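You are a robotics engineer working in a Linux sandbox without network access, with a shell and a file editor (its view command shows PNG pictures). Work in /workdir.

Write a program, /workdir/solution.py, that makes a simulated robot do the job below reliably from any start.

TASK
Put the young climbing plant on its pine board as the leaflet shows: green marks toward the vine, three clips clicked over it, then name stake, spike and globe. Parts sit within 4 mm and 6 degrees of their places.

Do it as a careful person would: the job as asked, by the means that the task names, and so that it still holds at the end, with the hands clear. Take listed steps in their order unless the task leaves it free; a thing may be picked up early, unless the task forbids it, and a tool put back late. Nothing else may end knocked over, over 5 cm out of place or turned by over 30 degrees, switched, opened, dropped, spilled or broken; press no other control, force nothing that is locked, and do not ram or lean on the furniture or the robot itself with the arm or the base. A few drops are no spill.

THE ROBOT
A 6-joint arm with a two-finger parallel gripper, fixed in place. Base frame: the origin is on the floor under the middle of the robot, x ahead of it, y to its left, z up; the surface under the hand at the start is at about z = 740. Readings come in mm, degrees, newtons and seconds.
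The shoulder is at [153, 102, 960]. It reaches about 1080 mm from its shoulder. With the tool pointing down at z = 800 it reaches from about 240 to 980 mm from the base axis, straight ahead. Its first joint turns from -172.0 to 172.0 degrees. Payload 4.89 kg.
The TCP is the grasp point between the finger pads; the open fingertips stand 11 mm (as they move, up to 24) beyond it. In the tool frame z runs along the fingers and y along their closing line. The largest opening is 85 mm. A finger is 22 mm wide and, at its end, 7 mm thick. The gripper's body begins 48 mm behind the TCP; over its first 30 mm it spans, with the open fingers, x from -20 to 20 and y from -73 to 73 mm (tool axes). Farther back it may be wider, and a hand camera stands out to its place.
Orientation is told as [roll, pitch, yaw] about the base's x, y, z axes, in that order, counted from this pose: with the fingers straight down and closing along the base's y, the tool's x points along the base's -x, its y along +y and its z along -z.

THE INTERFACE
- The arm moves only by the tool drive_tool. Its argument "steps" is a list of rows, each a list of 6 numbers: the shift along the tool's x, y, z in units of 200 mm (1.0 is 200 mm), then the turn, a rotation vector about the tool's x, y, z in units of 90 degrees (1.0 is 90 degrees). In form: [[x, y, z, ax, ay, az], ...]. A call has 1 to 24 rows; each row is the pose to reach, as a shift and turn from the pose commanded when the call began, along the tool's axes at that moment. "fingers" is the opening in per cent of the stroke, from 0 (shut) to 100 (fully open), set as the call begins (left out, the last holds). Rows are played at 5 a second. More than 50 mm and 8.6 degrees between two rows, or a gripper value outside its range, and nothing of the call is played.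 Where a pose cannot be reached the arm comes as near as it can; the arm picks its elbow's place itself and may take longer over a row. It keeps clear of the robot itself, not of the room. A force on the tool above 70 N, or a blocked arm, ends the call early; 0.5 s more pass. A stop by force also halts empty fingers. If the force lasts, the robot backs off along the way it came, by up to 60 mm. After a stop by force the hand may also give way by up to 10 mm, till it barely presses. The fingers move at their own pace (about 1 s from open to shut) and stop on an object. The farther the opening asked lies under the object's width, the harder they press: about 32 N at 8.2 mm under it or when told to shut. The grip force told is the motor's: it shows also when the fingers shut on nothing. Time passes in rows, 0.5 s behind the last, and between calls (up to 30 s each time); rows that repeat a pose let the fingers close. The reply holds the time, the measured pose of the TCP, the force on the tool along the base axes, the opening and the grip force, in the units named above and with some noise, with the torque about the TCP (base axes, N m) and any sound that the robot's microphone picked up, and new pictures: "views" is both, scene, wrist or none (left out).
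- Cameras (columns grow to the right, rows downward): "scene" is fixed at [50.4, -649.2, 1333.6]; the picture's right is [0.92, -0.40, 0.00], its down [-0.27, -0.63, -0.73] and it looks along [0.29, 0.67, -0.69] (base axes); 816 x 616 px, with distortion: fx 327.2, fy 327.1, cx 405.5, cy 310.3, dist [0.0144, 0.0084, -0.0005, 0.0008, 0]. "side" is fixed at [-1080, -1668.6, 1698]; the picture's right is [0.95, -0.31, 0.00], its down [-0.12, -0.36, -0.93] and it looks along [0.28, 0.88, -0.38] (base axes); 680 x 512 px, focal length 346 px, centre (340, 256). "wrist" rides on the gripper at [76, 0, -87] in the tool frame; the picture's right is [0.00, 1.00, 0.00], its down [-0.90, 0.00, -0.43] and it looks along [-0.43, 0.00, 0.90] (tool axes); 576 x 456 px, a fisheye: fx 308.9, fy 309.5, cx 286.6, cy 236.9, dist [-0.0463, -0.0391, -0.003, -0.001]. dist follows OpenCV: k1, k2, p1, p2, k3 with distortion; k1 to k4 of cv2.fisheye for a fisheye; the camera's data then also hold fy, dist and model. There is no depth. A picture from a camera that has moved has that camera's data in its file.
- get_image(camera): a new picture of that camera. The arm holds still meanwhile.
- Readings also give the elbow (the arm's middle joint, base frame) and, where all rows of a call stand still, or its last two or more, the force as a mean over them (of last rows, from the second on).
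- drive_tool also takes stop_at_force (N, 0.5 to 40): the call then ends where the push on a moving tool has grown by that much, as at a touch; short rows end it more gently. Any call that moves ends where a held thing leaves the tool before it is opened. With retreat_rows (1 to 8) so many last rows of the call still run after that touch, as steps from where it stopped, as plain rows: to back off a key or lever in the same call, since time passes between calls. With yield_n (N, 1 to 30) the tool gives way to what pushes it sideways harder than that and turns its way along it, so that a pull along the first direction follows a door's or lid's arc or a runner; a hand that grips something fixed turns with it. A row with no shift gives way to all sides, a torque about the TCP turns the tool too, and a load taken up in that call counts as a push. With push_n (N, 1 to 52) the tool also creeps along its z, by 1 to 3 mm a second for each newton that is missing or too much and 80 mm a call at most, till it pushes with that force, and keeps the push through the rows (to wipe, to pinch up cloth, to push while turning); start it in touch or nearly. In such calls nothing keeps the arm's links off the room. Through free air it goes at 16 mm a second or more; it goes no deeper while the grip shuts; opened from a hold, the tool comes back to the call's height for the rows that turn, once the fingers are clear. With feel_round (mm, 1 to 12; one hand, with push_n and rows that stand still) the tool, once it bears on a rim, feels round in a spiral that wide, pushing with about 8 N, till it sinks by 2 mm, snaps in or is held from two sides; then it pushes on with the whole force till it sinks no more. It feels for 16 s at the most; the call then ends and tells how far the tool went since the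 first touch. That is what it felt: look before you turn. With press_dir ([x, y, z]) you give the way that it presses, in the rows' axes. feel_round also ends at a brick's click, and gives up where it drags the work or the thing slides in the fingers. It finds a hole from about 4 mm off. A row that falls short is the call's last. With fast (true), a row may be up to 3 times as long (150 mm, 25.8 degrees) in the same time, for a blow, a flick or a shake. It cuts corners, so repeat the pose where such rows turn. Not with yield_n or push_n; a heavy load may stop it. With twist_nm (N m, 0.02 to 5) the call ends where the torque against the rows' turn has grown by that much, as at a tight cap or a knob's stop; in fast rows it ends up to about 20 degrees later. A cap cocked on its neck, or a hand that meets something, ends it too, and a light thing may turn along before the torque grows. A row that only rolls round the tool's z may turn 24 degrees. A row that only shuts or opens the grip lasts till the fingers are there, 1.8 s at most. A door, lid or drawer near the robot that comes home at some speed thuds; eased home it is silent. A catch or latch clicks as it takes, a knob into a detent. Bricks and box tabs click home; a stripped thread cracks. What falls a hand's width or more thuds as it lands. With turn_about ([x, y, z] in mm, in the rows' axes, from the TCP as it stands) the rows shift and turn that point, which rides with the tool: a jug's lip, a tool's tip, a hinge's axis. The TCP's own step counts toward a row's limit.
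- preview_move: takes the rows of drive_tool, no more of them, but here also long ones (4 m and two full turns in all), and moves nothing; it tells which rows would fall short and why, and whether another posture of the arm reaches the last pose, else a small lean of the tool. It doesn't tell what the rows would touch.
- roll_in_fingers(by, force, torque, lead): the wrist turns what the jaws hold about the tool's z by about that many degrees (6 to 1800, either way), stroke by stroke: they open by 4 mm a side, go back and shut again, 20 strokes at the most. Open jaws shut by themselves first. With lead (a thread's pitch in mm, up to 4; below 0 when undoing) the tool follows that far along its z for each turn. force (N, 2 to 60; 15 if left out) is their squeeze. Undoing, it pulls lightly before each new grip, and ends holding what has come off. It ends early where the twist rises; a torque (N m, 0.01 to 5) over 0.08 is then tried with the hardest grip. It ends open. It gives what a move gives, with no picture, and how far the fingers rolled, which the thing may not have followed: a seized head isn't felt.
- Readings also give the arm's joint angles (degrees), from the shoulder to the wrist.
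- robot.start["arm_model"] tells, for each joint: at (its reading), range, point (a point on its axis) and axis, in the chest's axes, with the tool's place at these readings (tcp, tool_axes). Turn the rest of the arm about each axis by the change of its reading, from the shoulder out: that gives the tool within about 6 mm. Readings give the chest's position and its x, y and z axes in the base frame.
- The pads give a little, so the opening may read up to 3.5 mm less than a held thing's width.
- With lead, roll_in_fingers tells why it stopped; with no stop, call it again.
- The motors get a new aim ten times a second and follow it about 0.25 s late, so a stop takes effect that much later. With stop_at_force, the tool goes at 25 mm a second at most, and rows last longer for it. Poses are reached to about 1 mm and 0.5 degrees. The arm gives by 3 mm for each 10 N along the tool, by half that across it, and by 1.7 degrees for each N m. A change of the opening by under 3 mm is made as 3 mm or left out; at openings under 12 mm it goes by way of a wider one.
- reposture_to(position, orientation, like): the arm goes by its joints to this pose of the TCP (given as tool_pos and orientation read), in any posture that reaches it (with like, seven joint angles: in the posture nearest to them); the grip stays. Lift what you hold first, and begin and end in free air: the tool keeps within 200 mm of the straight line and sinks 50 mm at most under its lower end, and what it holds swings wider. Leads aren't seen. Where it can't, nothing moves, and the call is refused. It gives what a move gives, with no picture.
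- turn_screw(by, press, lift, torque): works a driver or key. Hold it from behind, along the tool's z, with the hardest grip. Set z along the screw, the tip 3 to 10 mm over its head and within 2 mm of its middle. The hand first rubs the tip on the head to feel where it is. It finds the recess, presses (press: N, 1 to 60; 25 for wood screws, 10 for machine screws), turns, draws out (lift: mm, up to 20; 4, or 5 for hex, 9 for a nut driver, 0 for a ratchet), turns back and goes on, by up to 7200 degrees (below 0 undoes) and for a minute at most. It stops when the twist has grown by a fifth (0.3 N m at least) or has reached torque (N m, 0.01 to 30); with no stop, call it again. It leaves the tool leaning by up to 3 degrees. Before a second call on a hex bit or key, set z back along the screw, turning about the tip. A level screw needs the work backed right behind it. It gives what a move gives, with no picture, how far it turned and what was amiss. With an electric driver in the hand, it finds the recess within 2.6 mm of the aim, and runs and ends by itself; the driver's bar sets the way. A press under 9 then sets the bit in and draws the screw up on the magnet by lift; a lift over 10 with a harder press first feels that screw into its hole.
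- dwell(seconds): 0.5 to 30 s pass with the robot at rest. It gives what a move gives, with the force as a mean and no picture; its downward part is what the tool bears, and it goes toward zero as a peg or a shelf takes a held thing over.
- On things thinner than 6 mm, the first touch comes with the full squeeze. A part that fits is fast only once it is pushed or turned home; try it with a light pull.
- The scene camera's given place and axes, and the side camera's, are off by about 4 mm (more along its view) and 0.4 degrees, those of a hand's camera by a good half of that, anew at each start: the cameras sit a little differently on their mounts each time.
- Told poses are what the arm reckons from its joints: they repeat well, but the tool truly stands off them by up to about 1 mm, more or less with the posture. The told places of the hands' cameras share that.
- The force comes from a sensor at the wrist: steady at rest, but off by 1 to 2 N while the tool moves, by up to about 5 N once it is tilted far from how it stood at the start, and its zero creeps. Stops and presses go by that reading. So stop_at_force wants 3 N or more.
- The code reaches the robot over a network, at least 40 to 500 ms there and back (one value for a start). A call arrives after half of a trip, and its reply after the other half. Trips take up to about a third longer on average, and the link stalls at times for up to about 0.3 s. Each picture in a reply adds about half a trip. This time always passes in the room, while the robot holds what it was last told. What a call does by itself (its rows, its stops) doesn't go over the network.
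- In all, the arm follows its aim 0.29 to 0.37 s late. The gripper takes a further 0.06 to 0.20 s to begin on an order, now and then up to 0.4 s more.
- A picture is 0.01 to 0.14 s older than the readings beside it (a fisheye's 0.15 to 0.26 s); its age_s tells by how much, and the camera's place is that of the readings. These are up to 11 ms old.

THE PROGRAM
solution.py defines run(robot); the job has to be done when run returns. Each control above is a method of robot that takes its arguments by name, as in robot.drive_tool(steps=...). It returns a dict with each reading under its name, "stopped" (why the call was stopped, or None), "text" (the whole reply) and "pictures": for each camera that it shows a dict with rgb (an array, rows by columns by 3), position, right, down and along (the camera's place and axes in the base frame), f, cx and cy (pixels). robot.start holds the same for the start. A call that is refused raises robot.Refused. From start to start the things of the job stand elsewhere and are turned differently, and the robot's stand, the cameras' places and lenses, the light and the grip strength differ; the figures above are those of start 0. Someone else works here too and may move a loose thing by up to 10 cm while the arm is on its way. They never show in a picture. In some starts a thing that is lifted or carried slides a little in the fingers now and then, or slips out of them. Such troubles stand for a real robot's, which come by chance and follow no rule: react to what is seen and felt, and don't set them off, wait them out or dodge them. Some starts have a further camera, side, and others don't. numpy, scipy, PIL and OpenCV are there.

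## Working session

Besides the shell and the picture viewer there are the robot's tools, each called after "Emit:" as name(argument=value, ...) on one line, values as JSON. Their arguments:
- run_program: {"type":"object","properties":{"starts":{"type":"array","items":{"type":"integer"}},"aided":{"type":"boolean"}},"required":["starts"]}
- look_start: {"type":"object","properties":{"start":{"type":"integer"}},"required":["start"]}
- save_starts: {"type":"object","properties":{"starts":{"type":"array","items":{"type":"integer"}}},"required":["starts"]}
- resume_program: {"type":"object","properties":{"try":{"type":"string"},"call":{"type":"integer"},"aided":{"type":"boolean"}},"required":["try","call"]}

Start 0 reads:
time_s: 0.0
tool_pos: [563.0, -278.1, 1086.0]
orientation: [0.0, 0.0, 0.0]
force: [0.0, 0.0, 0.0]
moment: [0.0, 0.0, 0.0]
grip_width: 85.1
grasp_force: 0.1
joint angles: [-42.5, 9.5, 0.0, 87.9, 97.5, 90.0, -42.5]
elbow: [117.0, -41.9, 1379.0]
chest position: [-0.0, 0.2, 960.0]
chest axes: [[1.0, 0.0004, 0.0], [-0.0004, 1.0, 0.0], [0.0, 0.0, 1.0]]
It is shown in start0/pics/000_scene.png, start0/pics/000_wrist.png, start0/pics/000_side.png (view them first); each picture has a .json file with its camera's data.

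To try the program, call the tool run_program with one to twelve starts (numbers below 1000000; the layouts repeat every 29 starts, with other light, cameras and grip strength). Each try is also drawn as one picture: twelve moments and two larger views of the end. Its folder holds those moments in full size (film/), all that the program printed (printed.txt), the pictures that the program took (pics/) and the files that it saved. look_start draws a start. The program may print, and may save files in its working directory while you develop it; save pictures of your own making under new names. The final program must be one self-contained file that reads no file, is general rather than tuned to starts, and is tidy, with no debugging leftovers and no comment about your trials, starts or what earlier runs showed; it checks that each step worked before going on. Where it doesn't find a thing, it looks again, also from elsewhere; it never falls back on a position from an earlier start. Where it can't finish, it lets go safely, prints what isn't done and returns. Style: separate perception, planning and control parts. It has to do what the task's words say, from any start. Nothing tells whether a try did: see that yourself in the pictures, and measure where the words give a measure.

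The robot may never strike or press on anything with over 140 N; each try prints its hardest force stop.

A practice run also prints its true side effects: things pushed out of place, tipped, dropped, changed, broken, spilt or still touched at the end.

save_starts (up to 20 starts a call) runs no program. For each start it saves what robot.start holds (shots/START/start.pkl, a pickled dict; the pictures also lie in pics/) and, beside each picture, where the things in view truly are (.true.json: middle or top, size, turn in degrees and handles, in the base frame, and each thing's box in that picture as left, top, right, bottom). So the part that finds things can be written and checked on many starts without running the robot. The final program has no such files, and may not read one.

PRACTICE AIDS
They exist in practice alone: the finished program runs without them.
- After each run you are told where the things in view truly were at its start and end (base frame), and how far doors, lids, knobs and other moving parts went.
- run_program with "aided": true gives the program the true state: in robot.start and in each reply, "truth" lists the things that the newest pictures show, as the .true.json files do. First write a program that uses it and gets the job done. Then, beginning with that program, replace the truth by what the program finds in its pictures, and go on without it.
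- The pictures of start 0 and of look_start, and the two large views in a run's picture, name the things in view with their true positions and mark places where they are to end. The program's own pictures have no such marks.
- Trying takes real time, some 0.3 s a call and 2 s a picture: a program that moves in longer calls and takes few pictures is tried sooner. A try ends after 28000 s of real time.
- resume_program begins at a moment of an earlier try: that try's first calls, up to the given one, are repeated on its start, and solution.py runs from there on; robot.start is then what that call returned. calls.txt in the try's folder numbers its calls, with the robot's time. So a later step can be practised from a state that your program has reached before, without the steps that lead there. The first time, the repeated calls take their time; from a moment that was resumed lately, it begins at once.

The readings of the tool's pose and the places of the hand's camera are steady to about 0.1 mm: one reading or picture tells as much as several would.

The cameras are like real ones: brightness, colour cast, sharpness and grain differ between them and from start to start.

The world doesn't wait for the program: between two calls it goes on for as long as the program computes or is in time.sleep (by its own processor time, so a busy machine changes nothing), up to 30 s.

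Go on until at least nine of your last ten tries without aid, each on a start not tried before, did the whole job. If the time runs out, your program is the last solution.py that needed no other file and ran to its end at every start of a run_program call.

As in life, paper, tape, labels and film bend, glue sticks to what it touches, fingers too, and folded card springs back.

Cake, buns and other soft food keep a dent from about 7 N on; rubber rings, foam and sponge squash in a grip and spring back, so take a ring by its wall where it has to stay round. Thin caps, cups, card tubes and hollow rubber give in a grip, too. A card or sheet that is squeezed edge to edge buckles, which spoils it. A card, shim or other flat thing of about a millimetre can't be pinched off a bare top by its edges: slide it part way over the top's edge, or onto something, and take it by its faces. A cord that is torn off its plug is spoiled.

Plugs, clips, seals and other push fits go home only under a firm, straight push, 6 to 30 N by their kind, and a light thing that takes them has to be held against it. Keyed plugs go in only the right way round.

```bash
cd /workdir; ls -laR . | head -50; cat start0/pics/*.json; nproc; free -g; python3 -c "import cv2, scipy, numpy; print(cv2.__version__, scipy.__version__, numpy.__version__)"; pip list 2>/dev/null
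```

```text
.:
total 16
drwxr-xr-x  4 agent agent 4096 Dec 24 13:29 .
drwxr-xr-x 22 root  root  4096 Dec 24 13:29 ..
drwxr-xr-x  2 agent agent 4096 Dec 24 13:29 pics
drwxr-xr-x  3 agent agent 4096 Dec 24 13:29 start0

./pics:
total 8
drwxr-xr-x 2 agent agent 4096 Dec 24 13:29 .
drwxr-xr-x 4 agent agent 4096 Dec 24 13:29 ..

./start0:
total 12
drwxr-xr-x 3 agent agent 4096 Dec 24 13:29 .
drwxr-xr-x 4 agent agent 4096 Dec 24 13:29 ..
drwxr-xr-x 2 agent agent 4096 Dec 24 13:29 pics

./start0/pics:
total 1740
drwxr-xr-x 2 agent agent   4096 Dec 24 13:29 .
drwxr-xr-x 3 agent agent   4096 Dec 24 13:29 ..
-rw-r--r-- 1 agent agent    273 Jan  1  1970 000_scene.json
-rw-r--r-- 1 agent agent 824178 Jan  1  1970 000_scene.png
-rw-r--r-- 1 agent agent    198 Jan  1  1970 000_side.json
-rw-r--r-- 1 agent agent 524697 Jan  1  1970 000_side.png
-rw-r--r-- 1 agent agent    272 Jan  1  1970 000_wrist.json
-rw-r--r-- 1 agent agent 402257 Jan  1  1970 000_wrist.png
{"position": [50.4, -649.2, 1333.6], "right": [0.9181, -0.3964, 0.0], "down": [-0.273, -0.6322, -0.7251], "along": [0.2874, 0.6657, -0.6887], "f": 327.2, "cx": 405.5, "cy": 310.3, "fy": 327.1, "dist": [0.0144, 0.0084, -0.0005, 0.0008, 0], "model": "radial", "age_s": 0.099}{"position": [-1080.0, -1668.6, 1698.0], "right": [0.952, -0.3062, 0.0], "down": [-0.115, -0.3576, -0.9268], "along": [0.2838, 0.8823, -0.3756], "f": 346.4, "cx": 340.0, "cy": 256.0, "age_s": 0.094}{"position": [487.0, -277.8, 1172.6], "right": [-0.0008, 1.0, -0.0009], "down": [0.9028, 0.0011, 0.4302], "along": [0.4302, -0.0005, -0.9028], "f": 308.9, "cx": 286.6, "cy": 236.9, "fy": 309.5, "dist": [-0.0463, -0.0391, -0.003, -0.001], "model": "fisheye", "age_s": 0.21}2
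               total        used        free      shared  buff/cache   available
Mem:               3           0           3           0           0           3
Swap:              0           0           0
4.12.0 1.16.1 2.3.5
```

View /workdir/start0/pics/000_scene.png

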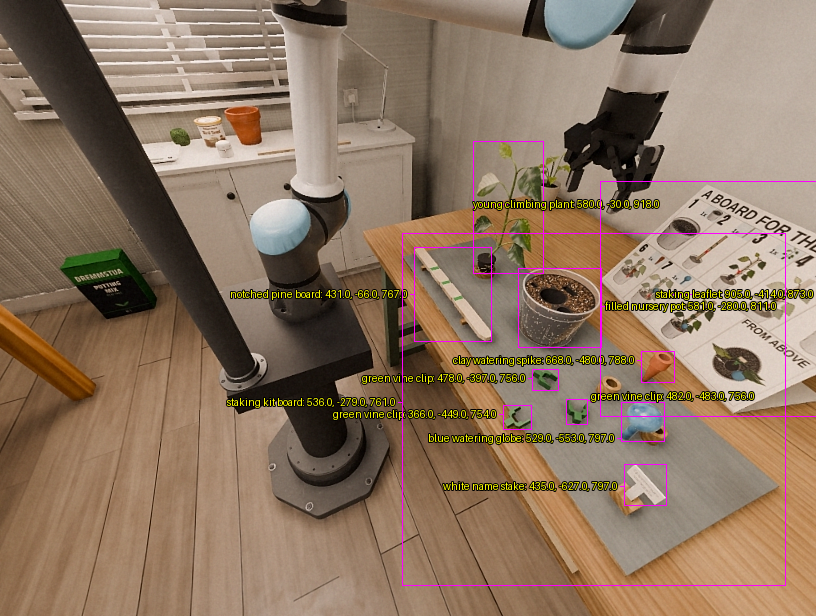

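View /workdir/start0/pics/000_wrist.png

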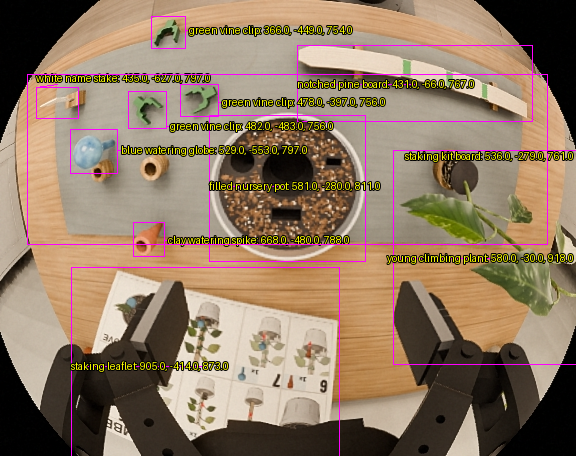

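View /workdir/start0/pics/000_side.png

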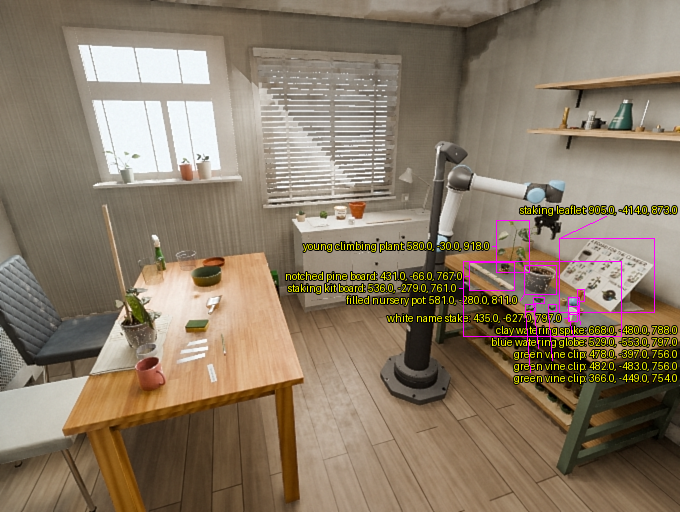

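Emit:
save_starts(starts=[0,1,2,3,4,5,6,7,8,9,10,11,12,13,14,15,16,17,18,19])

```text
shots/0: start.pkl, pics/000_scene.true.json, pics/000_wrist.true.json, pics/000_side.true.json
shots/1: start.pkl, pics/000_scene.true.json, pics/000_wrist.true.json, pics/000_side.true.json
shots/2: start.pkl, pics/000_scene.true.json, pics/000_wrist.true.json, pics/000_side.true.json
shots/3: start.pkl, pics/000_scene.true.json, pics/000_wrist.true.json, pics/000_side.true.json
shots/4: start.pkl, pics/000_scene.true.json, pics/000_wrist.true.json, pics/000_side.true.json
shots/5: start.pkl, pics/000_scene.true.json, pics/000_wrist.true.json, pics/000_side.true.json
shots/6: start.pkl, pics/000_scene.true.json, pics/000_wrist.true.json, pics/000_side.true.json
shots/7: start.pkl, pics/000_scene.true.json, pics/000_wrist.true.json, pics/000_side.true.json
shots/8: start.pkl, pics/000_scene.true.json, pics/000_wrist.true.json, pics/000_side.true.json
shots/9: start.pkl, pics/000_scene.true.json, pics/000_wrist.true.json, pics/000_side.true.json
shots/10: start.pkl, pics/000_scene.true.json, pics/000_wrist.true.json, pics/000_side.true.json
shots/11: start.pkl, pics/000_scene.true.json, pics/000_wrist.true.json, pics/000_side.true.json
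shots/12: start.pkl, pics/000_scene.true.json, pics/000_wrist.true.json, pics/000_side.true.json
shots/13: start.pkl, pics/000_scene.true.json, pics/000_wrist.true.json, pics/000_side.true.json
shots/14: start.pkl, pics/000_scene.true.json, pics/000_wrist.true.json, pics/000_side.true.json
shots/15: start.pkl, pics/000_scene.true.json, pics/000_wrist.true.json, pics/000_side.true.json
shots/16: start.pkl, pics/000_scene.true.json, pics/000_wrist.true.json, pics/000_side.true.json
shots/17: start.pkl, pics/000_scene.true.json, pics/000_wrist.true.json, pics/000_side.true.json
shots/18: start.pkl, pics/000_scene.true.json, pics/000_wrist.true.json, pics/000_side.true.json
shots/19: start.pkl, pics/000_scene.true.json, pics/000_wrist.true.json, pics/000_side.true.json
```

```bash
cd /workdir; ls -R shots | head -30; cat shots/0/pics/*scene.true.json; python3 -c "
import pickle
d=pickle.load(open('shots/0/start.pkl','rb'))
for k,v in d.items():
    if k!='pictures': print(k,v)
for k,v in d['pictures'].items(): print(k,{a:b for a,b in v.items() if a!='rgb'})
"
```

```text
shots:
0
1
10
11
12
13
14
15
16
17
18
19
2
3
4
5
6
7
8
9

shots/0:
pics
start.pkl

shots/0/pics:
000_scene.json
000_scene.png
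000_scene.true.json
{"time_s": 0.0, "things": [{"name": "filled nursery pot", "centre": [581.0, -280.0, 811.0], "size": [154.0, 154.0, 125.0], "yaw": -91.0, "tilt": 0, "foot_top_z": [749.0, 874.0], "box": [518, 268, 601, 347]}, {"name": "notched pine board", "centre": [431.0, -66.0, 767.0], "size": [30.0, 400.0, 12.0], "yaw": -1.0, "tilt": 0, "foot_top_z": [761.0, 773.0], "box": [414, 247, 491, 341]}, {"name": "young climbing plant", "centre": [580.0, -30.0, 918.0], "size": [256.0, 68.0, 338.0], "yaw": -91.0, "tilt": 0, "foot_top_z": [749.0, 1087.0], "box": [473, 141, 543, 273]}, {"name": "white name stake", "centre": [435.0, -627.0, 797.0], "size": [46.0, 2.0, 88.0], "yaw": -91.0, "tilt": 3, "foot_top_z": [753.0, 841.0], "box": [624, 464, 666, 505]}, {"name": "clay watering spike", "centre": [668.0, -480.0, 788.0], "size": [30.0, 29.0, 78.0], "yaw": 149.0, "tilt": 0, "foot_top_z": [749.0, 827.0], "box": [641, 351, 674, 382]}, {"name": "blue watering globe", "centre": [529.0, -553.0, 797.0], "size": [48.0, 48.0, 96.0], "yaw": -31.0, "tilt": 0, "foot_top_z": [749.0, 845.0], "box": [621, 402, 664, 441]}, {"name": "green vine clip", "centre": [478.0, -397.0, 756.0], "size": [33.0, 14.0, 42.0], "yaw": -158.0, "tilt": 90, "foot_top_z": [749.0, 763.0], "box": [532, 369, 558, 390]}, {"name": "green vine clip", "centre": [482.0, -483.0, 756.0], "size": [33.0, 14.0, 42.0], "yaw": -44.0, "tilt": 90, "foot_top_z": [749.0, 763.0], "box": [566, 399, 587, 424]}, {"name": "green vine clip", "centre": [366.0, -449.0, 754.0], "size": [33.0, 14.0, 42.0], "yaw": -92.0, "tilt": 112, "foot_top_z": [740.0, 769.0], "box": [503, 405, 531, 429]}, {"name": "staking kit board", "centre": [536.0, -279.0, 761.0], "size": [840.0, 320.0, 43.0], "yaw": -91.0, "tilt": 0, "foot_top_z": [740.0, 783.0], "box":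 [402, 233, 785, 585]}, {"name": "staking leaflet", "centre": [905.0, -414.0, 873.0], "size": [420.0, 193.0, 265.0], "yaw": -104.0, "tilt": 0, "foot_top_z": [740.0, 1005.0], "box": [600, 181, 835, 416]}]}stopped None
text time_s: 0.0
tool_pos: [563.0, -278.1, 1086.0]
orientation: [0.0, 0.0, 0.0]
force: [0.0, 0.0, 0.0]
moment: [0.0, 0.0, 0.0]
grip_width: 85.1
grasp_force: 0.1
joint angles: [-42.5, 9.5, 0.0, 87.9, 97.5, 90.0, -42.5]
elbow: [117.0, -41.9, 1379.0]
chest position: [-0.0, 0.2, 960.0]
chest axes: [[1.0, 0.0004, 0.0], [-0.0004, 1.0, 0.0], [0.0, 0.0, 1.0]]
time_s 0.0
tool_pos [563.0, -278.1, 1086.0]
orientation [0.0, 0.0, 0.0]
force [0.0, 0.0, 0.0]
moment [0.0, 0.0, 0.0]
grip_width 85.1
grasp_force 0.1
joint angles [-42.5, 9.5, 0.0, 87.9, 97.5, 90.0, -42.5]
elbow [117.0, -41.9, 1379.0]
chest position [-0.0, 0.2, 960.0]
chest axes [[1.0, 0.0004, 0.0], [-0.0004, 1.0, 0.0], [0.0, 0.0, 1.0]]
arm_model {'at': [-42.45, 9.52, 0.0, 87.94, 97.45, 90.0, -42.46], 'range': [[-170.0, 170.0], [-95.0, 112.0], [0.0, 0.0], [2.0, 164.0], [-66.0, 273.0], [-170.0, 170.0], [-175.0, 175.0]], 'point': [[60.0, 0.0, 0.0], [153.2, 101.8, 0.0], [153.2, 101.8, 0.0], [116.6, -42.3, 419.1], [403.4, -304.7, 368.2], [489.1, -211.0, 368.2], [562.9, -278.4, 268.2]], 'axis': [[0.0, 0.0, 1.0], [0.675, 0.7378, 0.0], [0.0, 0.0, 0.0], [0.675, 0.7378, 0.0], [-0.675, -0.7378, 0.0], [-0.7378, 0.675, 0.0003], [-0.0002, 0.0002, -1.0]], 'slides': [False, False, False, False, False, False, False], 'tcp': [562.8, -278.4, 126.1], 'tool_axes': [[-1.0, -0.0002, 0.0002], [-0.0002, 1.0, 0.0002], [-0.0002, 0.0002, -1.0]]}
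scene {'position': array([  50.4, -649.2, 1333.6]), 'right': array([ 0.9181, -0.3964,  0.    ]), 'down': array([-0.273 , -0.6322, -0.7251]), 'along': array([ 0.2874,  0.6657, -0.6887]), 'f': 327.2, 'cx': 405.5, 'cy': 310.3, 'fy': 327.1, 'dist': array([ 0.0144,  0.0084, -0.0005,  0.0008,  0.    ]), 'model': 'radial', 'age_s': 0.099}
wrist {'position': array([ 487. , -277.8, 1172.6]), 'right': array([-8.e-04,  1.e+00, -9.e-04]), 'down': array([0.9028, 0.0011, 0.4302]), 'along': array([ 4.302e-01, -5.000e-04, -9.028e-01]), 'f': 308.9, 'cx': 286.6, 'cy': 236.9, 'fy': 309.5, 'dist': array([-0.0463, -0.0391, -0.003 , -0.001 ]), 'model': 'fisheye', 'age_s': 0.21}
side {'position': array([-1080. , -1668.6,  1698. ]), 'right': array([ 0.952 , -0.3062,  0.    ]), 'down': array([-0.115 , -0.3576, -0.9268]), 'along': array([ 0.2838,  0.8823, -0.3756]), 'f': 346.4, 'cx': 340.0, 'cy': 256.0, 'age_s': 0.094}
```

Emit:
save_starts(starts=[20,21,22,23,24,25,26,27,28,29,30,31,32,33,34,35,36,37,38,39])

```text
shots/20: start.pkl, pics/000_scene.true.json, pics/000_wrist.true.json, pics/000_side.true.json
shots/21: start.pkl, pics/000_scene.true.json, pics/000_wrist.true.json, pics/000_side.true.json
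shots/22: start.pkl, pics/000_scene.true.json, pics/000_wrist.true.json, pics/000_side.true.json
shots/23: start.pkl, pics/000_scene.true.json, pics/000_wrist.true.json, pics/000_side.true.json
shots/24: start.pkl, pics/000_scene.true.json, pics/000_wrist.true.json, pics/000_side.true.json
shots/25: start.pkl, pics/000_scene.true.json, pics/000_wrist.true.json, pics/000_side.true.json
shots/26: start.pkl, pics/000_scene.true.json, pics/000_wrist.true.json, pics/000_side.true.json
shots/27: start.pkl, pics/000_scene.true.json, pics/000_wrist.true.json, pics/000_side.true.json
shots/28: start.pkl, pics/000_scene.true.json, pics/000_wrist.true.json, pics/000_side.true.json
shots/29: start.pkl, pics/000_scene.true.json, pics/000_wrist.true.json, pics/000_side.true.json
shots/30: start.pkl, pics/000_scene.true.json, pics/000_wrist.true.json, pics/000_side.true.json
shots/31: start.pkl, pics/000_scene.true.json, pics/000_wrist.true.json, pics/000_side.true.json
shots/32: start.pkl, pics/000_scene.true.json, pics/000_wrist.true.json, pics/000_side.true.json
shots/33: start.pkl, pics/000_scene.true.json, pics/000_wrist.true.json, pics/000_side.true.json
shots/34: start.pkl, pics/000_scene.true.json, pics/000_wrist.true.json, pics/000_side.true.json
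shots/35: start.pkl, pics/000_scene.true.json, pics/000_wrist.true.json, pics/000_side.true.json
shots/36: start.pkl, pics/000_scene.true.json, pics/000_wrist.true.json, pics/000_side.true.json
shots/37: start.pkl, pics/000_scene.true.json, pics/000_wrist.true.json, pics/000_side.true.json
shots/38: start.pkl, pics/000_scene.true.json, pics/000_wrist.true.json, pics/000_side.true.json
shots/39: start.pkl, pics/000_scene.true.json, pics/000_wrist.true.json, pics/000_side.true.json
```

```bash
cd /workdir; mkdir -p dev v; cat > dev/ls.py <<'E'
import json,pickle,sys
for s in range(0,30):
    d=pickle.load(open(f'shots/{s}/start.pkl','rb'))
    print('==',s,d['tool_pos'],d['orientation'],d['joint angles'],list(d['pictures']), d['pictures']['scene']['position'], d['pictures']['wrist']['rgb'].shape,d['pictures']['wrist']['f'],d['pictures']['wrist'].get('model'), d['chest position'])
    if s<8:
      for t in json.load(open(f'shots/{s}/pics/000_scene.true.json'))['things']:
        print('  ',t['name'],t['centre'],t['size'],t['yaw'],t['tilt'],t['foot_top_z'])
E
python3 dev/ls.py
python3 -c "
import cv2
im=cv2.imread('shots/0/pics/000_scene.png')[130:600,400:816]
cv2.imwrite('v/a.png',cv2.resize(im,None,fx=2.5,fy=2.5,interpolation=cv2.INTER_CUBIC))
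"
```

```text
== 0 [563.0, -278.1, 1086.0] [0.0, 0.0, 0.0] [-42.5, 9.5, 0.0, 87.9, 97.5, 90.0, -42.5] ['scene', 'wrist', 'side'] [  50.4 -649.2 1333.6] (456, 576, 3) 308.9 fisheye [-0.0, 0.2, 960.0]
   filled nursery pot [581.0, -280.0, 811.0] [154.0, 154.0, 125.0] -91.0 0 [749.0, 874.0]
   notched pine board [431.0, -66.0, 767.0] [30.0, 400.0, 12.0] -1.0 0 [761.0, 773.0]
   young climbing plant [580.0, -30.0, 918.0] [256.0, 68.0, 338.0] -91.0 0 [749.0, 1087.0]
   white name stake [435.0, -627.0, 797.0] [46.0, 2.0, 88.0] -91.0 3 [753.0, 841.0]
   clay watering spike [668.0, -480.0, 788.0] [30.0, 29.0, 78.0] 149.0 0 [749.0, 827.0]
   blue watering globe [529.0, -553.0, 797.0] [48.0, 48.0, 96.0] -31.0 0 [749.0, 845.0]
   green vine clip [478.0, -397.0, 756.0] [33.0, 14.0, 42.0] -158.0 90 [749.0, 763.0]
   green vine clip [482.0, -483.0, 756.0] [33.0, 14.0, 42.0] -44.0 90 [749.0, 763.0]
   green vine clip [366.0, -449.0, 754.0] [33.0, 14.0, 42.0] -92.0 112 [740.0, 769.0]
   staking kit board [536.0, -279.0, 761.0] [840.0, 320.0, 43.0] -91.0 0 [740.0, 783.0]
   staking leaflet [905.0, -414.0, 873.0] [420.0, 193.0, 265.0] -104.0 0 [740.0, 1005.0]
== 1 [565.6, 77.3, 1107.0] [0.0, 0.0, 0.0] [-6.5, 0.4, 0.0, 94.9, 95.3, 90.0, -6.5] ['scene', 'wrist', 'side'] [  50.6 -649.1 1494.2] (456, 576, 3) 308.9 fisheye [0.0, -0.0, 959.9]
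   filled nursery pot [784.0, 34.0, 811.0] [154.0, 154.0, 125.0] 38.0 0 [749.0, 874.0]
   notched pine board [480.0, 125.0, 767.0] [30.0, 400.0, 12.0] 44.0 0 [761.0, 773.0]
   young climbing plant [559.0, 256.0, 918.0] [256.0, 68.0, 338.0] -46.0 0 [749.0, 1087.0]
   white name stake [883.0, -265.0, 797.0] [46.0, 2.0, 88.0] -46.0 3 [753.0, 841.0]
   clay watering spike [833.0, -85.0, 788.0] [30.0, 29.0, 78.0] -22.0 0 [749.0, 827.0]
   blue watering globe [978.0, -77.0, 797.0] [48.0, 48.0, 96.0] -19.0 0 [749.0, 845.0]
   green vine clip [619.0, -83.0, 756.0] [33.0, 14.0, 42.0] -108.0 90 [749.0, 763.0]
   green vine clip [889.0, -312.0, 756.0] [33.0, 14.0, 42.0] 103.0 90 [749.0, 763.0]
   green vine clip [879.0, -123.0, 756.0] [33.0, 14.0, 42.0] -48.0 90 [749.0, 763.0]
   staking kit board [705.0, 50.0, 761.0] [840.0, 320.0, 43.0] -46.0 0 [740.0, 783.0]
== 2 [557.0, 59.1, 1112.6] [-0.1, 0.0, 0.0] [-8.7, -1.1, 0.0, 95.5, 94.4, 90.1, -8.7] ['scene', 'wrist', 'side'] [ 220.7 -649.1 1334.3] (456, 576, 3) 308.9 fisheye [-0.1, -0.3, 960.1]
   filled nursery pot [774.0, -78.0, 811.0] [154.0, 154.0, 125.0] -164.0 0 [749.0, 874.0]
   notched pine board [433.0, 13.0, 767.0] [30.0, 400.0, 12.0] 45.0 0 [761.0, 773.0]
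   young climbing plant [510.0, 146.0, 918.0] [256.0, 68.0, 338.0] -45.0 0 [749.0, 1087.0]
   white name stake [838.0, -373.0, 797.0] [46.0, 2.0, 88.0] -45.0 3 [753.0, 841.0]
   clay watering spike [585.0, -175.0, 788.0] [30.0, 29.0, 78.0] 84.0 0 [749.0, 827.0]
   blue watering globe [896.0, -190.0, 797.0] [48.0, 48.0, 96.0] 61.0 0 [749.0, 845.0]
   green vine clip [790.0, -277.0, 756.0] [33.0, 14.0, 42.0] 67.0 90 [749.0, 763.0]
   green vine clip [814.0, -414.0, 756.0] [33.0, 14.0, 42.0] 107.0 90 [749.0, 763.0]
   green vine clip [734.0, -355.0, 756.0] [33.0, 14.0, 42.0] 28.0 90 [749.0, 763.0]
   staking kit board [658.0, -59.0, 761.0] [840.0, 320.0, 43.0] -45.0 0 [740.0, 783.0]
== 3 [507.7, 382.0, 1052.3] [0.0, 0.0, 0.0] [27.3, 12.2, 0.0, 89.8, 101.9, 90.0, 27.3] ['scene', 'wrist', 'side'] [  50.9 -649.3 1333.8] (456, 576, 3) 308.9 fisheye [0.3, 0.0, 960.0]
   filled nursery pot [750.0, -71.0, 811.0] [154.0, 154.0, 125.0] -47.0 0 [749.0, 874.0]
   notched pine board [494.0, -23.0, 767.0] [30.0, 400.0, 12.0] 43.0 0 [761.0, 773.0]
   young climbing plant [575.0, 107.0, 918.0] [256.0, 68.0, 338.0] -47.0 0 [749.0, 1087.0]
   white name stake [889.0, -421.0, 797.0] [46.0, 2.0, 88.0] -47.0 3 [753.0, 841.0]
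   clay watering spike [724.0, -247.0, 788.0] [30.0, 29.0, 78.0] -77.0 0 [749.0, 827.0]
   blue watering globe [1012.0, -259.0, 797.0] [48.0, 48.0, 96.0] -60.0 0 [749.0, 845.0]
   green vine clip [834.0, -290.0, 756.0] [33.0, 14.0, 42.0] 177.0 90 [749.0, 763.0]
   green vine clip [826.0, -434.0, 756.0] [33.0, 14.0, 42.0] 152.0 90 [749.0, 763.0]
   green vine clip [857.0, -125.0, 756.0] [33.0, 14.0, 42.0] 171.0 90 [749.0, 763.0]
   fern green pothos [688.0, 651.0, 838.0] [145.0, 128.0, 184.0] 135.0 0 [746.0, 930.0]
   grey glazed pot [689.0, 647.0, 780.0] [88.0, 88.0, 80.0] 135.0 0 [740.0, 820.0]
== 4 [628.3, -110.7, 1136.1] [0.0, 0.0, 0.0] [-24.4, 9.6, 0.0, 80.5, 90.2, 90.0, -24.4] ['scene', 'wrist', 'side'] [  50.6 -649.  1334.4] (456, 576, 3) 308.9 fisheye [0.1, -0.0, 959.9]
   filled nursery pot [750.0, 17.0, 811.0] [154.0, 154.0, 125.0] 151.0 0 [749.0, 874.0]
   notched pine board [469.0, 30.0, 767.0] [30.0, 400.0, 12.0] 47.0 0 [761.0, 773.0]
   young climbing plant [540.0, 166.0, 918.0] [256.0, 68.0, 338.0] -43.0 0 [749.0, 1087.0]
   white name stake [893.0, -336.0, 797.0] [46.0, 2.0, 88.0] -43.0 3 [753.0, 841.0]
   clay watering spike [558.0, -117.0, 788.0] [30.0, 29.0, 78.0] 123.0 0 [749.0, 827.0]
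   blue watering globe [977.0, -239.0, 797.0] [48.0, 48.0, 96.0] 144.0 0 [749.0, 845.0]
   green vine clip [954.0, -84.0, 756.0] [33.0, 14.0, 42.0] -118.0 90 [749.0, 763.0]
   green vine clip [802.0, -313.0, 756.0] [33.0, 14.0, 42.0] 47.0 90 [749.0, 763.0]
   green vine clip [847.0, -379.0, 756.0] [33.0, 14.0, 42.0] 159.0 90 [749.0, 763.0]
   staking kit board [698.0, -32.0, 761.0] [840.0, 320.0, 43.0] -43.0 0 [740.0, 783.0]
== 5 [434.2, -346.3, 1108.2] [0.0, 0.0, -0.1] [-58.0, 0.2, 0.0, 94.9, 95.1, 90.0, -58.0] ['scene', 'wrist', 'side'] [  50.9 -499.4 1333.7] (456, 576, 3) 308.9 fisheye [0.1, -0.2, 960.1]
   filled nursery pot [697.0, -25.0, 811.0] [154.0, 154.0, 125.0] -45.0 0 [749.0, 874.0]
   notched pine board [438.0, 14.0, 767.0] [30.0, 400.0, 12.0] 45.0 0 [761.0, 773.0]
   young climbing plant [515.0, 147.0, 918.0] [256.0, 68.0, 338.0] -45.0 0 [749.0, 1087.0]
   white name stake [847.0, -369.0, 797.0] [46.0, 2.0, 88.0] -45.0 3 [753.0, 841.0]
   clay watering spike [799.0, -98.0, 788.0] [30.0, 29.0, 78.0] 156.0 0 [749.0, 827.0]
   blue watering globe [977.0, -310.0, 797.0] [48.0, 48.0, 96.0] 99.0 0 [749.0, 845.0]
   green vine clip [698.0, -287.0, 756.0] [33.0, 14.0, 42.0] -72.0 90 [749.0, 763.0]
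   green vine clip [532.0, 8.0, 756.0] [33.0, 14.0, 42.0] -76.0 90 [749.0, 763.0]
   green vine clip [724.0, -360.0, 752.0] [33.0, 14.0, 42.0] 45.0 90 [740.0, 764.0]
== 6 [323.2, -332.2, 1118.1] [0.0, 0.0, 0.0] [-70.1, -12.2, 0.0, 104.4, 92.3, 90.0, -70.1] ['scene', 'wrist', 'side'] [ 400.2 -499.2 1334. ] (456, 576, 3) 308.9 fisheye [0.1, 0.1, 960.1]
   filled nursery pot [764.0, 0.0, 811.0] [154.0, 154.0, 125.0] -60.0 0 [749.0, 874.0]
   notched pine board [489.0, 28.0, 767.0] [30.0, 400.0, 12.0] 45.0 0 [761.0, 773.0]
   young climbing plant [566.0, 160.0, 918.0] [256.0, 68.0, 338.0] -45.0 0 [749.0, 1087.0]
   white name stake [896.0, -358.0, 797.0] [46.0, 2.0, 88.0] -45.0 3 [753.0, 841.0]
   clay watering spike [831.0, -245.0, 788.0] [30.0, 29.0, 78.0] -160.0 0 [749.0, 827.0]
   blue watering globe [991.0, -139.0, 797.0] [48.0, 48.0, 96.0] -108.0 0 [749.0, 845.0]
   green vine clip [531.0, 92.0, 756.0] [33.0, 14.0, 42.0] 109.0 90 [749.0, 763.0]
   green vine clip [786.0, -165.0, 756.0] [33.0, 14.0, 42.0] 110.0 90 [749.0, 763.0]
   green vine clip [889.0, -62.0, 756.0] [33.0, 14.0, 42.0] -165.0 90 [749.0, 763.0]
== 7 [558.8, 45.6, 1127.0] [0.0, 0.0, -0.1] [-10.3, -1.2, 0.0, 93.5, 92.3, 90.0, -10.2] ['scene', 'wrist', 'side'] [  51.1 -499.8 1334.5] (456, 576, 3) 308.9 fisheye [-0.2, -0.0, 960.0]
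   filled nursery pot [740.0, -162.0, 811.0] [154.0, 154.0, 125.0] -19.0 0 [749.0, 874.0]
   notched pine board [578.0, 91.0, 767.0] [30.0, 400.0, 12.0] 0.0 0 [761.0, 773.0]
   young climbing plant [727.0, 130.0, 918.0] [256.0, 68.0, 338.0] -90.0 0 [749.0, 1087.0]
   white name stake [593.0, -470.0, 797.0] [46.0, 2.0, 88.0] -90.0 3 [753.0, 841.0]
   clay watering spike [579.0, -165.0, 788.0] [30.0, 29.0, 78.0] 159.0 0 [749.0, 827.0]
   blue watering globe [688.0, -514.0, 797.0] [48.0, 48.0, 96.0] 46.0 0 [749.0, 845.0]
   green vine clip [599.0, -530.0, 756.0] [33.0, 14.0, 42.0] 22.0 90 [749.0, 763.0]
   green vine clip [621.0, -386.0, 756.0] [33.0, 14.0, 42.0] -77.0 90 [749.0, 763.0]
   green vine clip [579.0, -336.0, 756.0] [33.0, 14.0, 42.0] -170.0 90 [749.0, 763.0]
   staking kit board [687.0, -120.0, 761.0] [840.0, 320.0, 43.0] -90.0 0 [740.0, 783.0]
== 8 [429.3, 254.2, 1052.7] [0.0, 0.0, 0.1] [17.1, -7.3, 0.0, 110.1, 102.8, 90.0, 17.1] ['scene', 'wrist', 'side'] [ 220.6 -499.1 1334.2] (456, 576, 3) 308.9 fisheye [-0.1, -0.1, 960.1]
== 9 [470.8, 207.1, 1087.8] [-0.1, 0.0, 0.0] [9.9, -6.5, 0.0, 104.2, 97.7, 90.1, 9.8] ['scene', 'wrist', 'side'] [  51.   649.6 1334.2] (456, 576, 3) 308.9 fisheye [-0.1, 0.1, 960.0]
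== 10 [559.8, -26.6, 1043.0] [0.0, 0.1, 0.0] [-18.6, 0.5, 0.0, 104.3, 104.7, 90.0, -18.6] ['scene', 'wrist', 'side'] [  50.5 -649.5 1493.3] (456, 576, 3) 308.9 fisheye [-0.1, -0.0, 960.0]
== 11 [557.5, -55.9, 1117.6] [0.0, 0.1, -0.1] [-21.9, -1.2, 0.0, 94.9, 93.7, 90.0, -21.9] ['scene', 'wrist', 'side'] [  50.9 -499.2 1334.7] (456, 576, 3) 308.9 fisheye [-0.1, -0.0, 960.0]
== 12 [285.0, -463.4, 1129.4] [0.0, 0.0, 0.0] [-79.2, 0.8, 0.0, 91.2, 92.0, 90.0, -79.2] ['scene', 'wrist', 'side'] [  50.9 -499.7 1334.1] (456, 576, 3) 308.9 fisheye [-0.2, -0.1, 960.1]
== 13 [484.0, -339.9, 1092.4] [0.0, 0.0, 0.1] [-53.0, 5.1, 0.0, 92.1, 97.1, 90.0, -53.1] ['scene', 'wrist', 'side'] [  50.7 -499.1 1334.4] (456, 576, 3) 308.9 fisheye [-0.0, 0.2, 960.0]
== 14 [450.1, -326.4, 1134.2] [-0.1, 0.0, -0.1] [-55.2, -0.2, 0.0, 91.5, 91.3, 90.0, -55.1] ['scene', 'wrist', 'side'] [  50.8 -499.8 1333.6] (456, 576, 3) 308.9 fisheye [0.2, 0.0, 960.0]
== 15 [500.1, -103.2, 1064.2] [0.0, 0.0, 0.0] [-30.4, -7.2, 0.0, 108.3, 101.1, 90.0, -30.4] ['scene', 'wrist', 'side'] [  50.8 -499.2 1334.6] (456, 576, 3) 308.9 fisheye [0.0, -0.0, 959.9]
== 16 [546.8, 122.6, 1040.1] [0.0, 0.0, 0.0] [-1.3, 0.7, 0.0, 104.5, 105.2, 90.0, -1.4] ['scene', 'wrist', 'side'] [  50.6  499.4 1334. ] (456, 576, 3) 308.9 fisheye [-0.1, -0.0, 960.1]
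== 17 [151.6, 537.3, 1049.8] [0.1, 0.0, 0.0] [66.1, 6.3, 0.0, 97.1, 103.5, 90.0, 66.1] ['scene', 'wrist', 'side'] [ 399.6 -649.  1493.8] (456, 576, 3) 308.9 fisheye [-0.0, -0.1, 959.8]
== 18 [512.9, -241.9, 1062.5] [0.0, 0.1, 0.1] [-43.2, 1.6, 0.0, 100.2, 101.8, 90.1, -43.3] ['scene', 'wrist', 'side'] [  50.9 -500.  1334. ] (456, 576, 3) 308.9 fisheye [-0.2, 0.1, 960.0]
== 19 [417.4, 269.2, 1061.5] [0.0, 0.0, -0.1] [19.5, -7.7, 0.0, 109.2, 101.4, 90.0, 19.7] ['scene', 'wrist', 'side'] [ 400.5 -649.2 1334.1] (456, 576, 3) 308.9 fisheye [0.0, 0.0, 960.1]
== 20 [545.7, -129.1, 1143.1] [0.0, -0.1, 0.2] [-30.4, -1.1, 0.0, 91.1, 90.1, 89.9, -30.5] ['scene', 'wrist', 'side'] [ 220.4 -649.1 1333.7] (456, 576, 3) 308.9 fisheye [0.1, -0.0, 960.0]
== 21 [543.8, -153.0, 1069.3] [0.0, 0.0, 0.0] [-32.8, 0.6, 0.0, 100.2, 100.8, 90.0, -32.8] ['scene', 'wrist', 'side'] [ 220.5 -649.2 1333.7] (456, 576, 3) 308.9 fisheye [0.0, -0.0, 960.0]
== 22 [348.9, -355.7, 1122.6] [0.0, 0.0, 0.0] [-68.0, -7.2, 0.0, 99.7, 92.5, 90.0, -68.0] ['scene', 'wrist', 'side'] [  50.6 -649.3 1334. ] (456, 576, 3) 308.9 fisheye [0.1, -0.0, 960.1]
== 23 [312.2, -386.0, 1113.0] [0.1, 0.1, 0.0] [-73.7, -6.7, 0.0, 100.6, 93.8, 90.0, -73.7] ['scene', 'wrist', 'side'] [ 399.9 -649.  1493.7] (456, 576, 3) 308.9 fisheye [0.1, 0.2, 960.1]
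== 24 [351.4, -250.4, 1073.4] [0.1, -0.1, 0.0] [-61.1, -17.6, 0.0, 114.9, 97.3, 89.9, -61.2] ['scene', 'wrist', 'side'] [ 220.5 -649.1 1334.3] (456, 576, 3) 308.9 fisheye [-0.1, -0.3, 959.8]
== 25 [559.7, -10.9, 1147.0] [-0.1, 0.1, 0.0] [-16.7, -1.3, 0.0, 90.7, 89.3, 90.1, -16.7] ['scene', 'wrist', 'side'] [ 220.8 -649.2 1334.3] (456, 576, 3) 308.9 fisheye [-0.0, 0.2, 960.0]
== 26 [556.0, -71.4, 1041.2] [0.0, 0.0, 0.0] [-23.7, 0.6, 0.0, 104.4, 105.0, 90.0, -23.7] ['scene', 'wrist', 'side'] [  50.6 -649.3 1334.1] (456, 576, 3) 308.9 fisheye [0.0, 0.0, 960.1]
== 27 [510.3, 110.7, 1052.0] [0.0, 0.0, -0.1] [-3.0, -5.1, 0.0, 108.3, 103.1, 90.0, -2.9] ['scene', 'wrist', 'side'] [ 220.5 -499.2 1334.1] (456, 576, 3) 308.9 fisheye [0.1, -0.1, 960.2]
== 28 [259.3, 365.6, 1124.3] [0.0, 0.0, 0.0] [42.7, -13.3, 0.0, 104.4, 91.1, 90.0, 42.6] ['scene', 'wrist', 'side'] [ 400.1 -649.  1494.2] (456, 576, 3) 308.9 fisheye [0.1, -0.0, 960.1]
== 29 [105.8, -428.2, 1079.1] [0.0, 0.0, 0.0] [-102.0, -10.7, 0.0, 109.0, 98.3, 90.0, -102.0] ['scene', 'wrist', 'side'] [ 399.8 -499.5 1493.3] (456, 576, 3) 308.9 fisheye [0.1, -0.1, 960.1]
```

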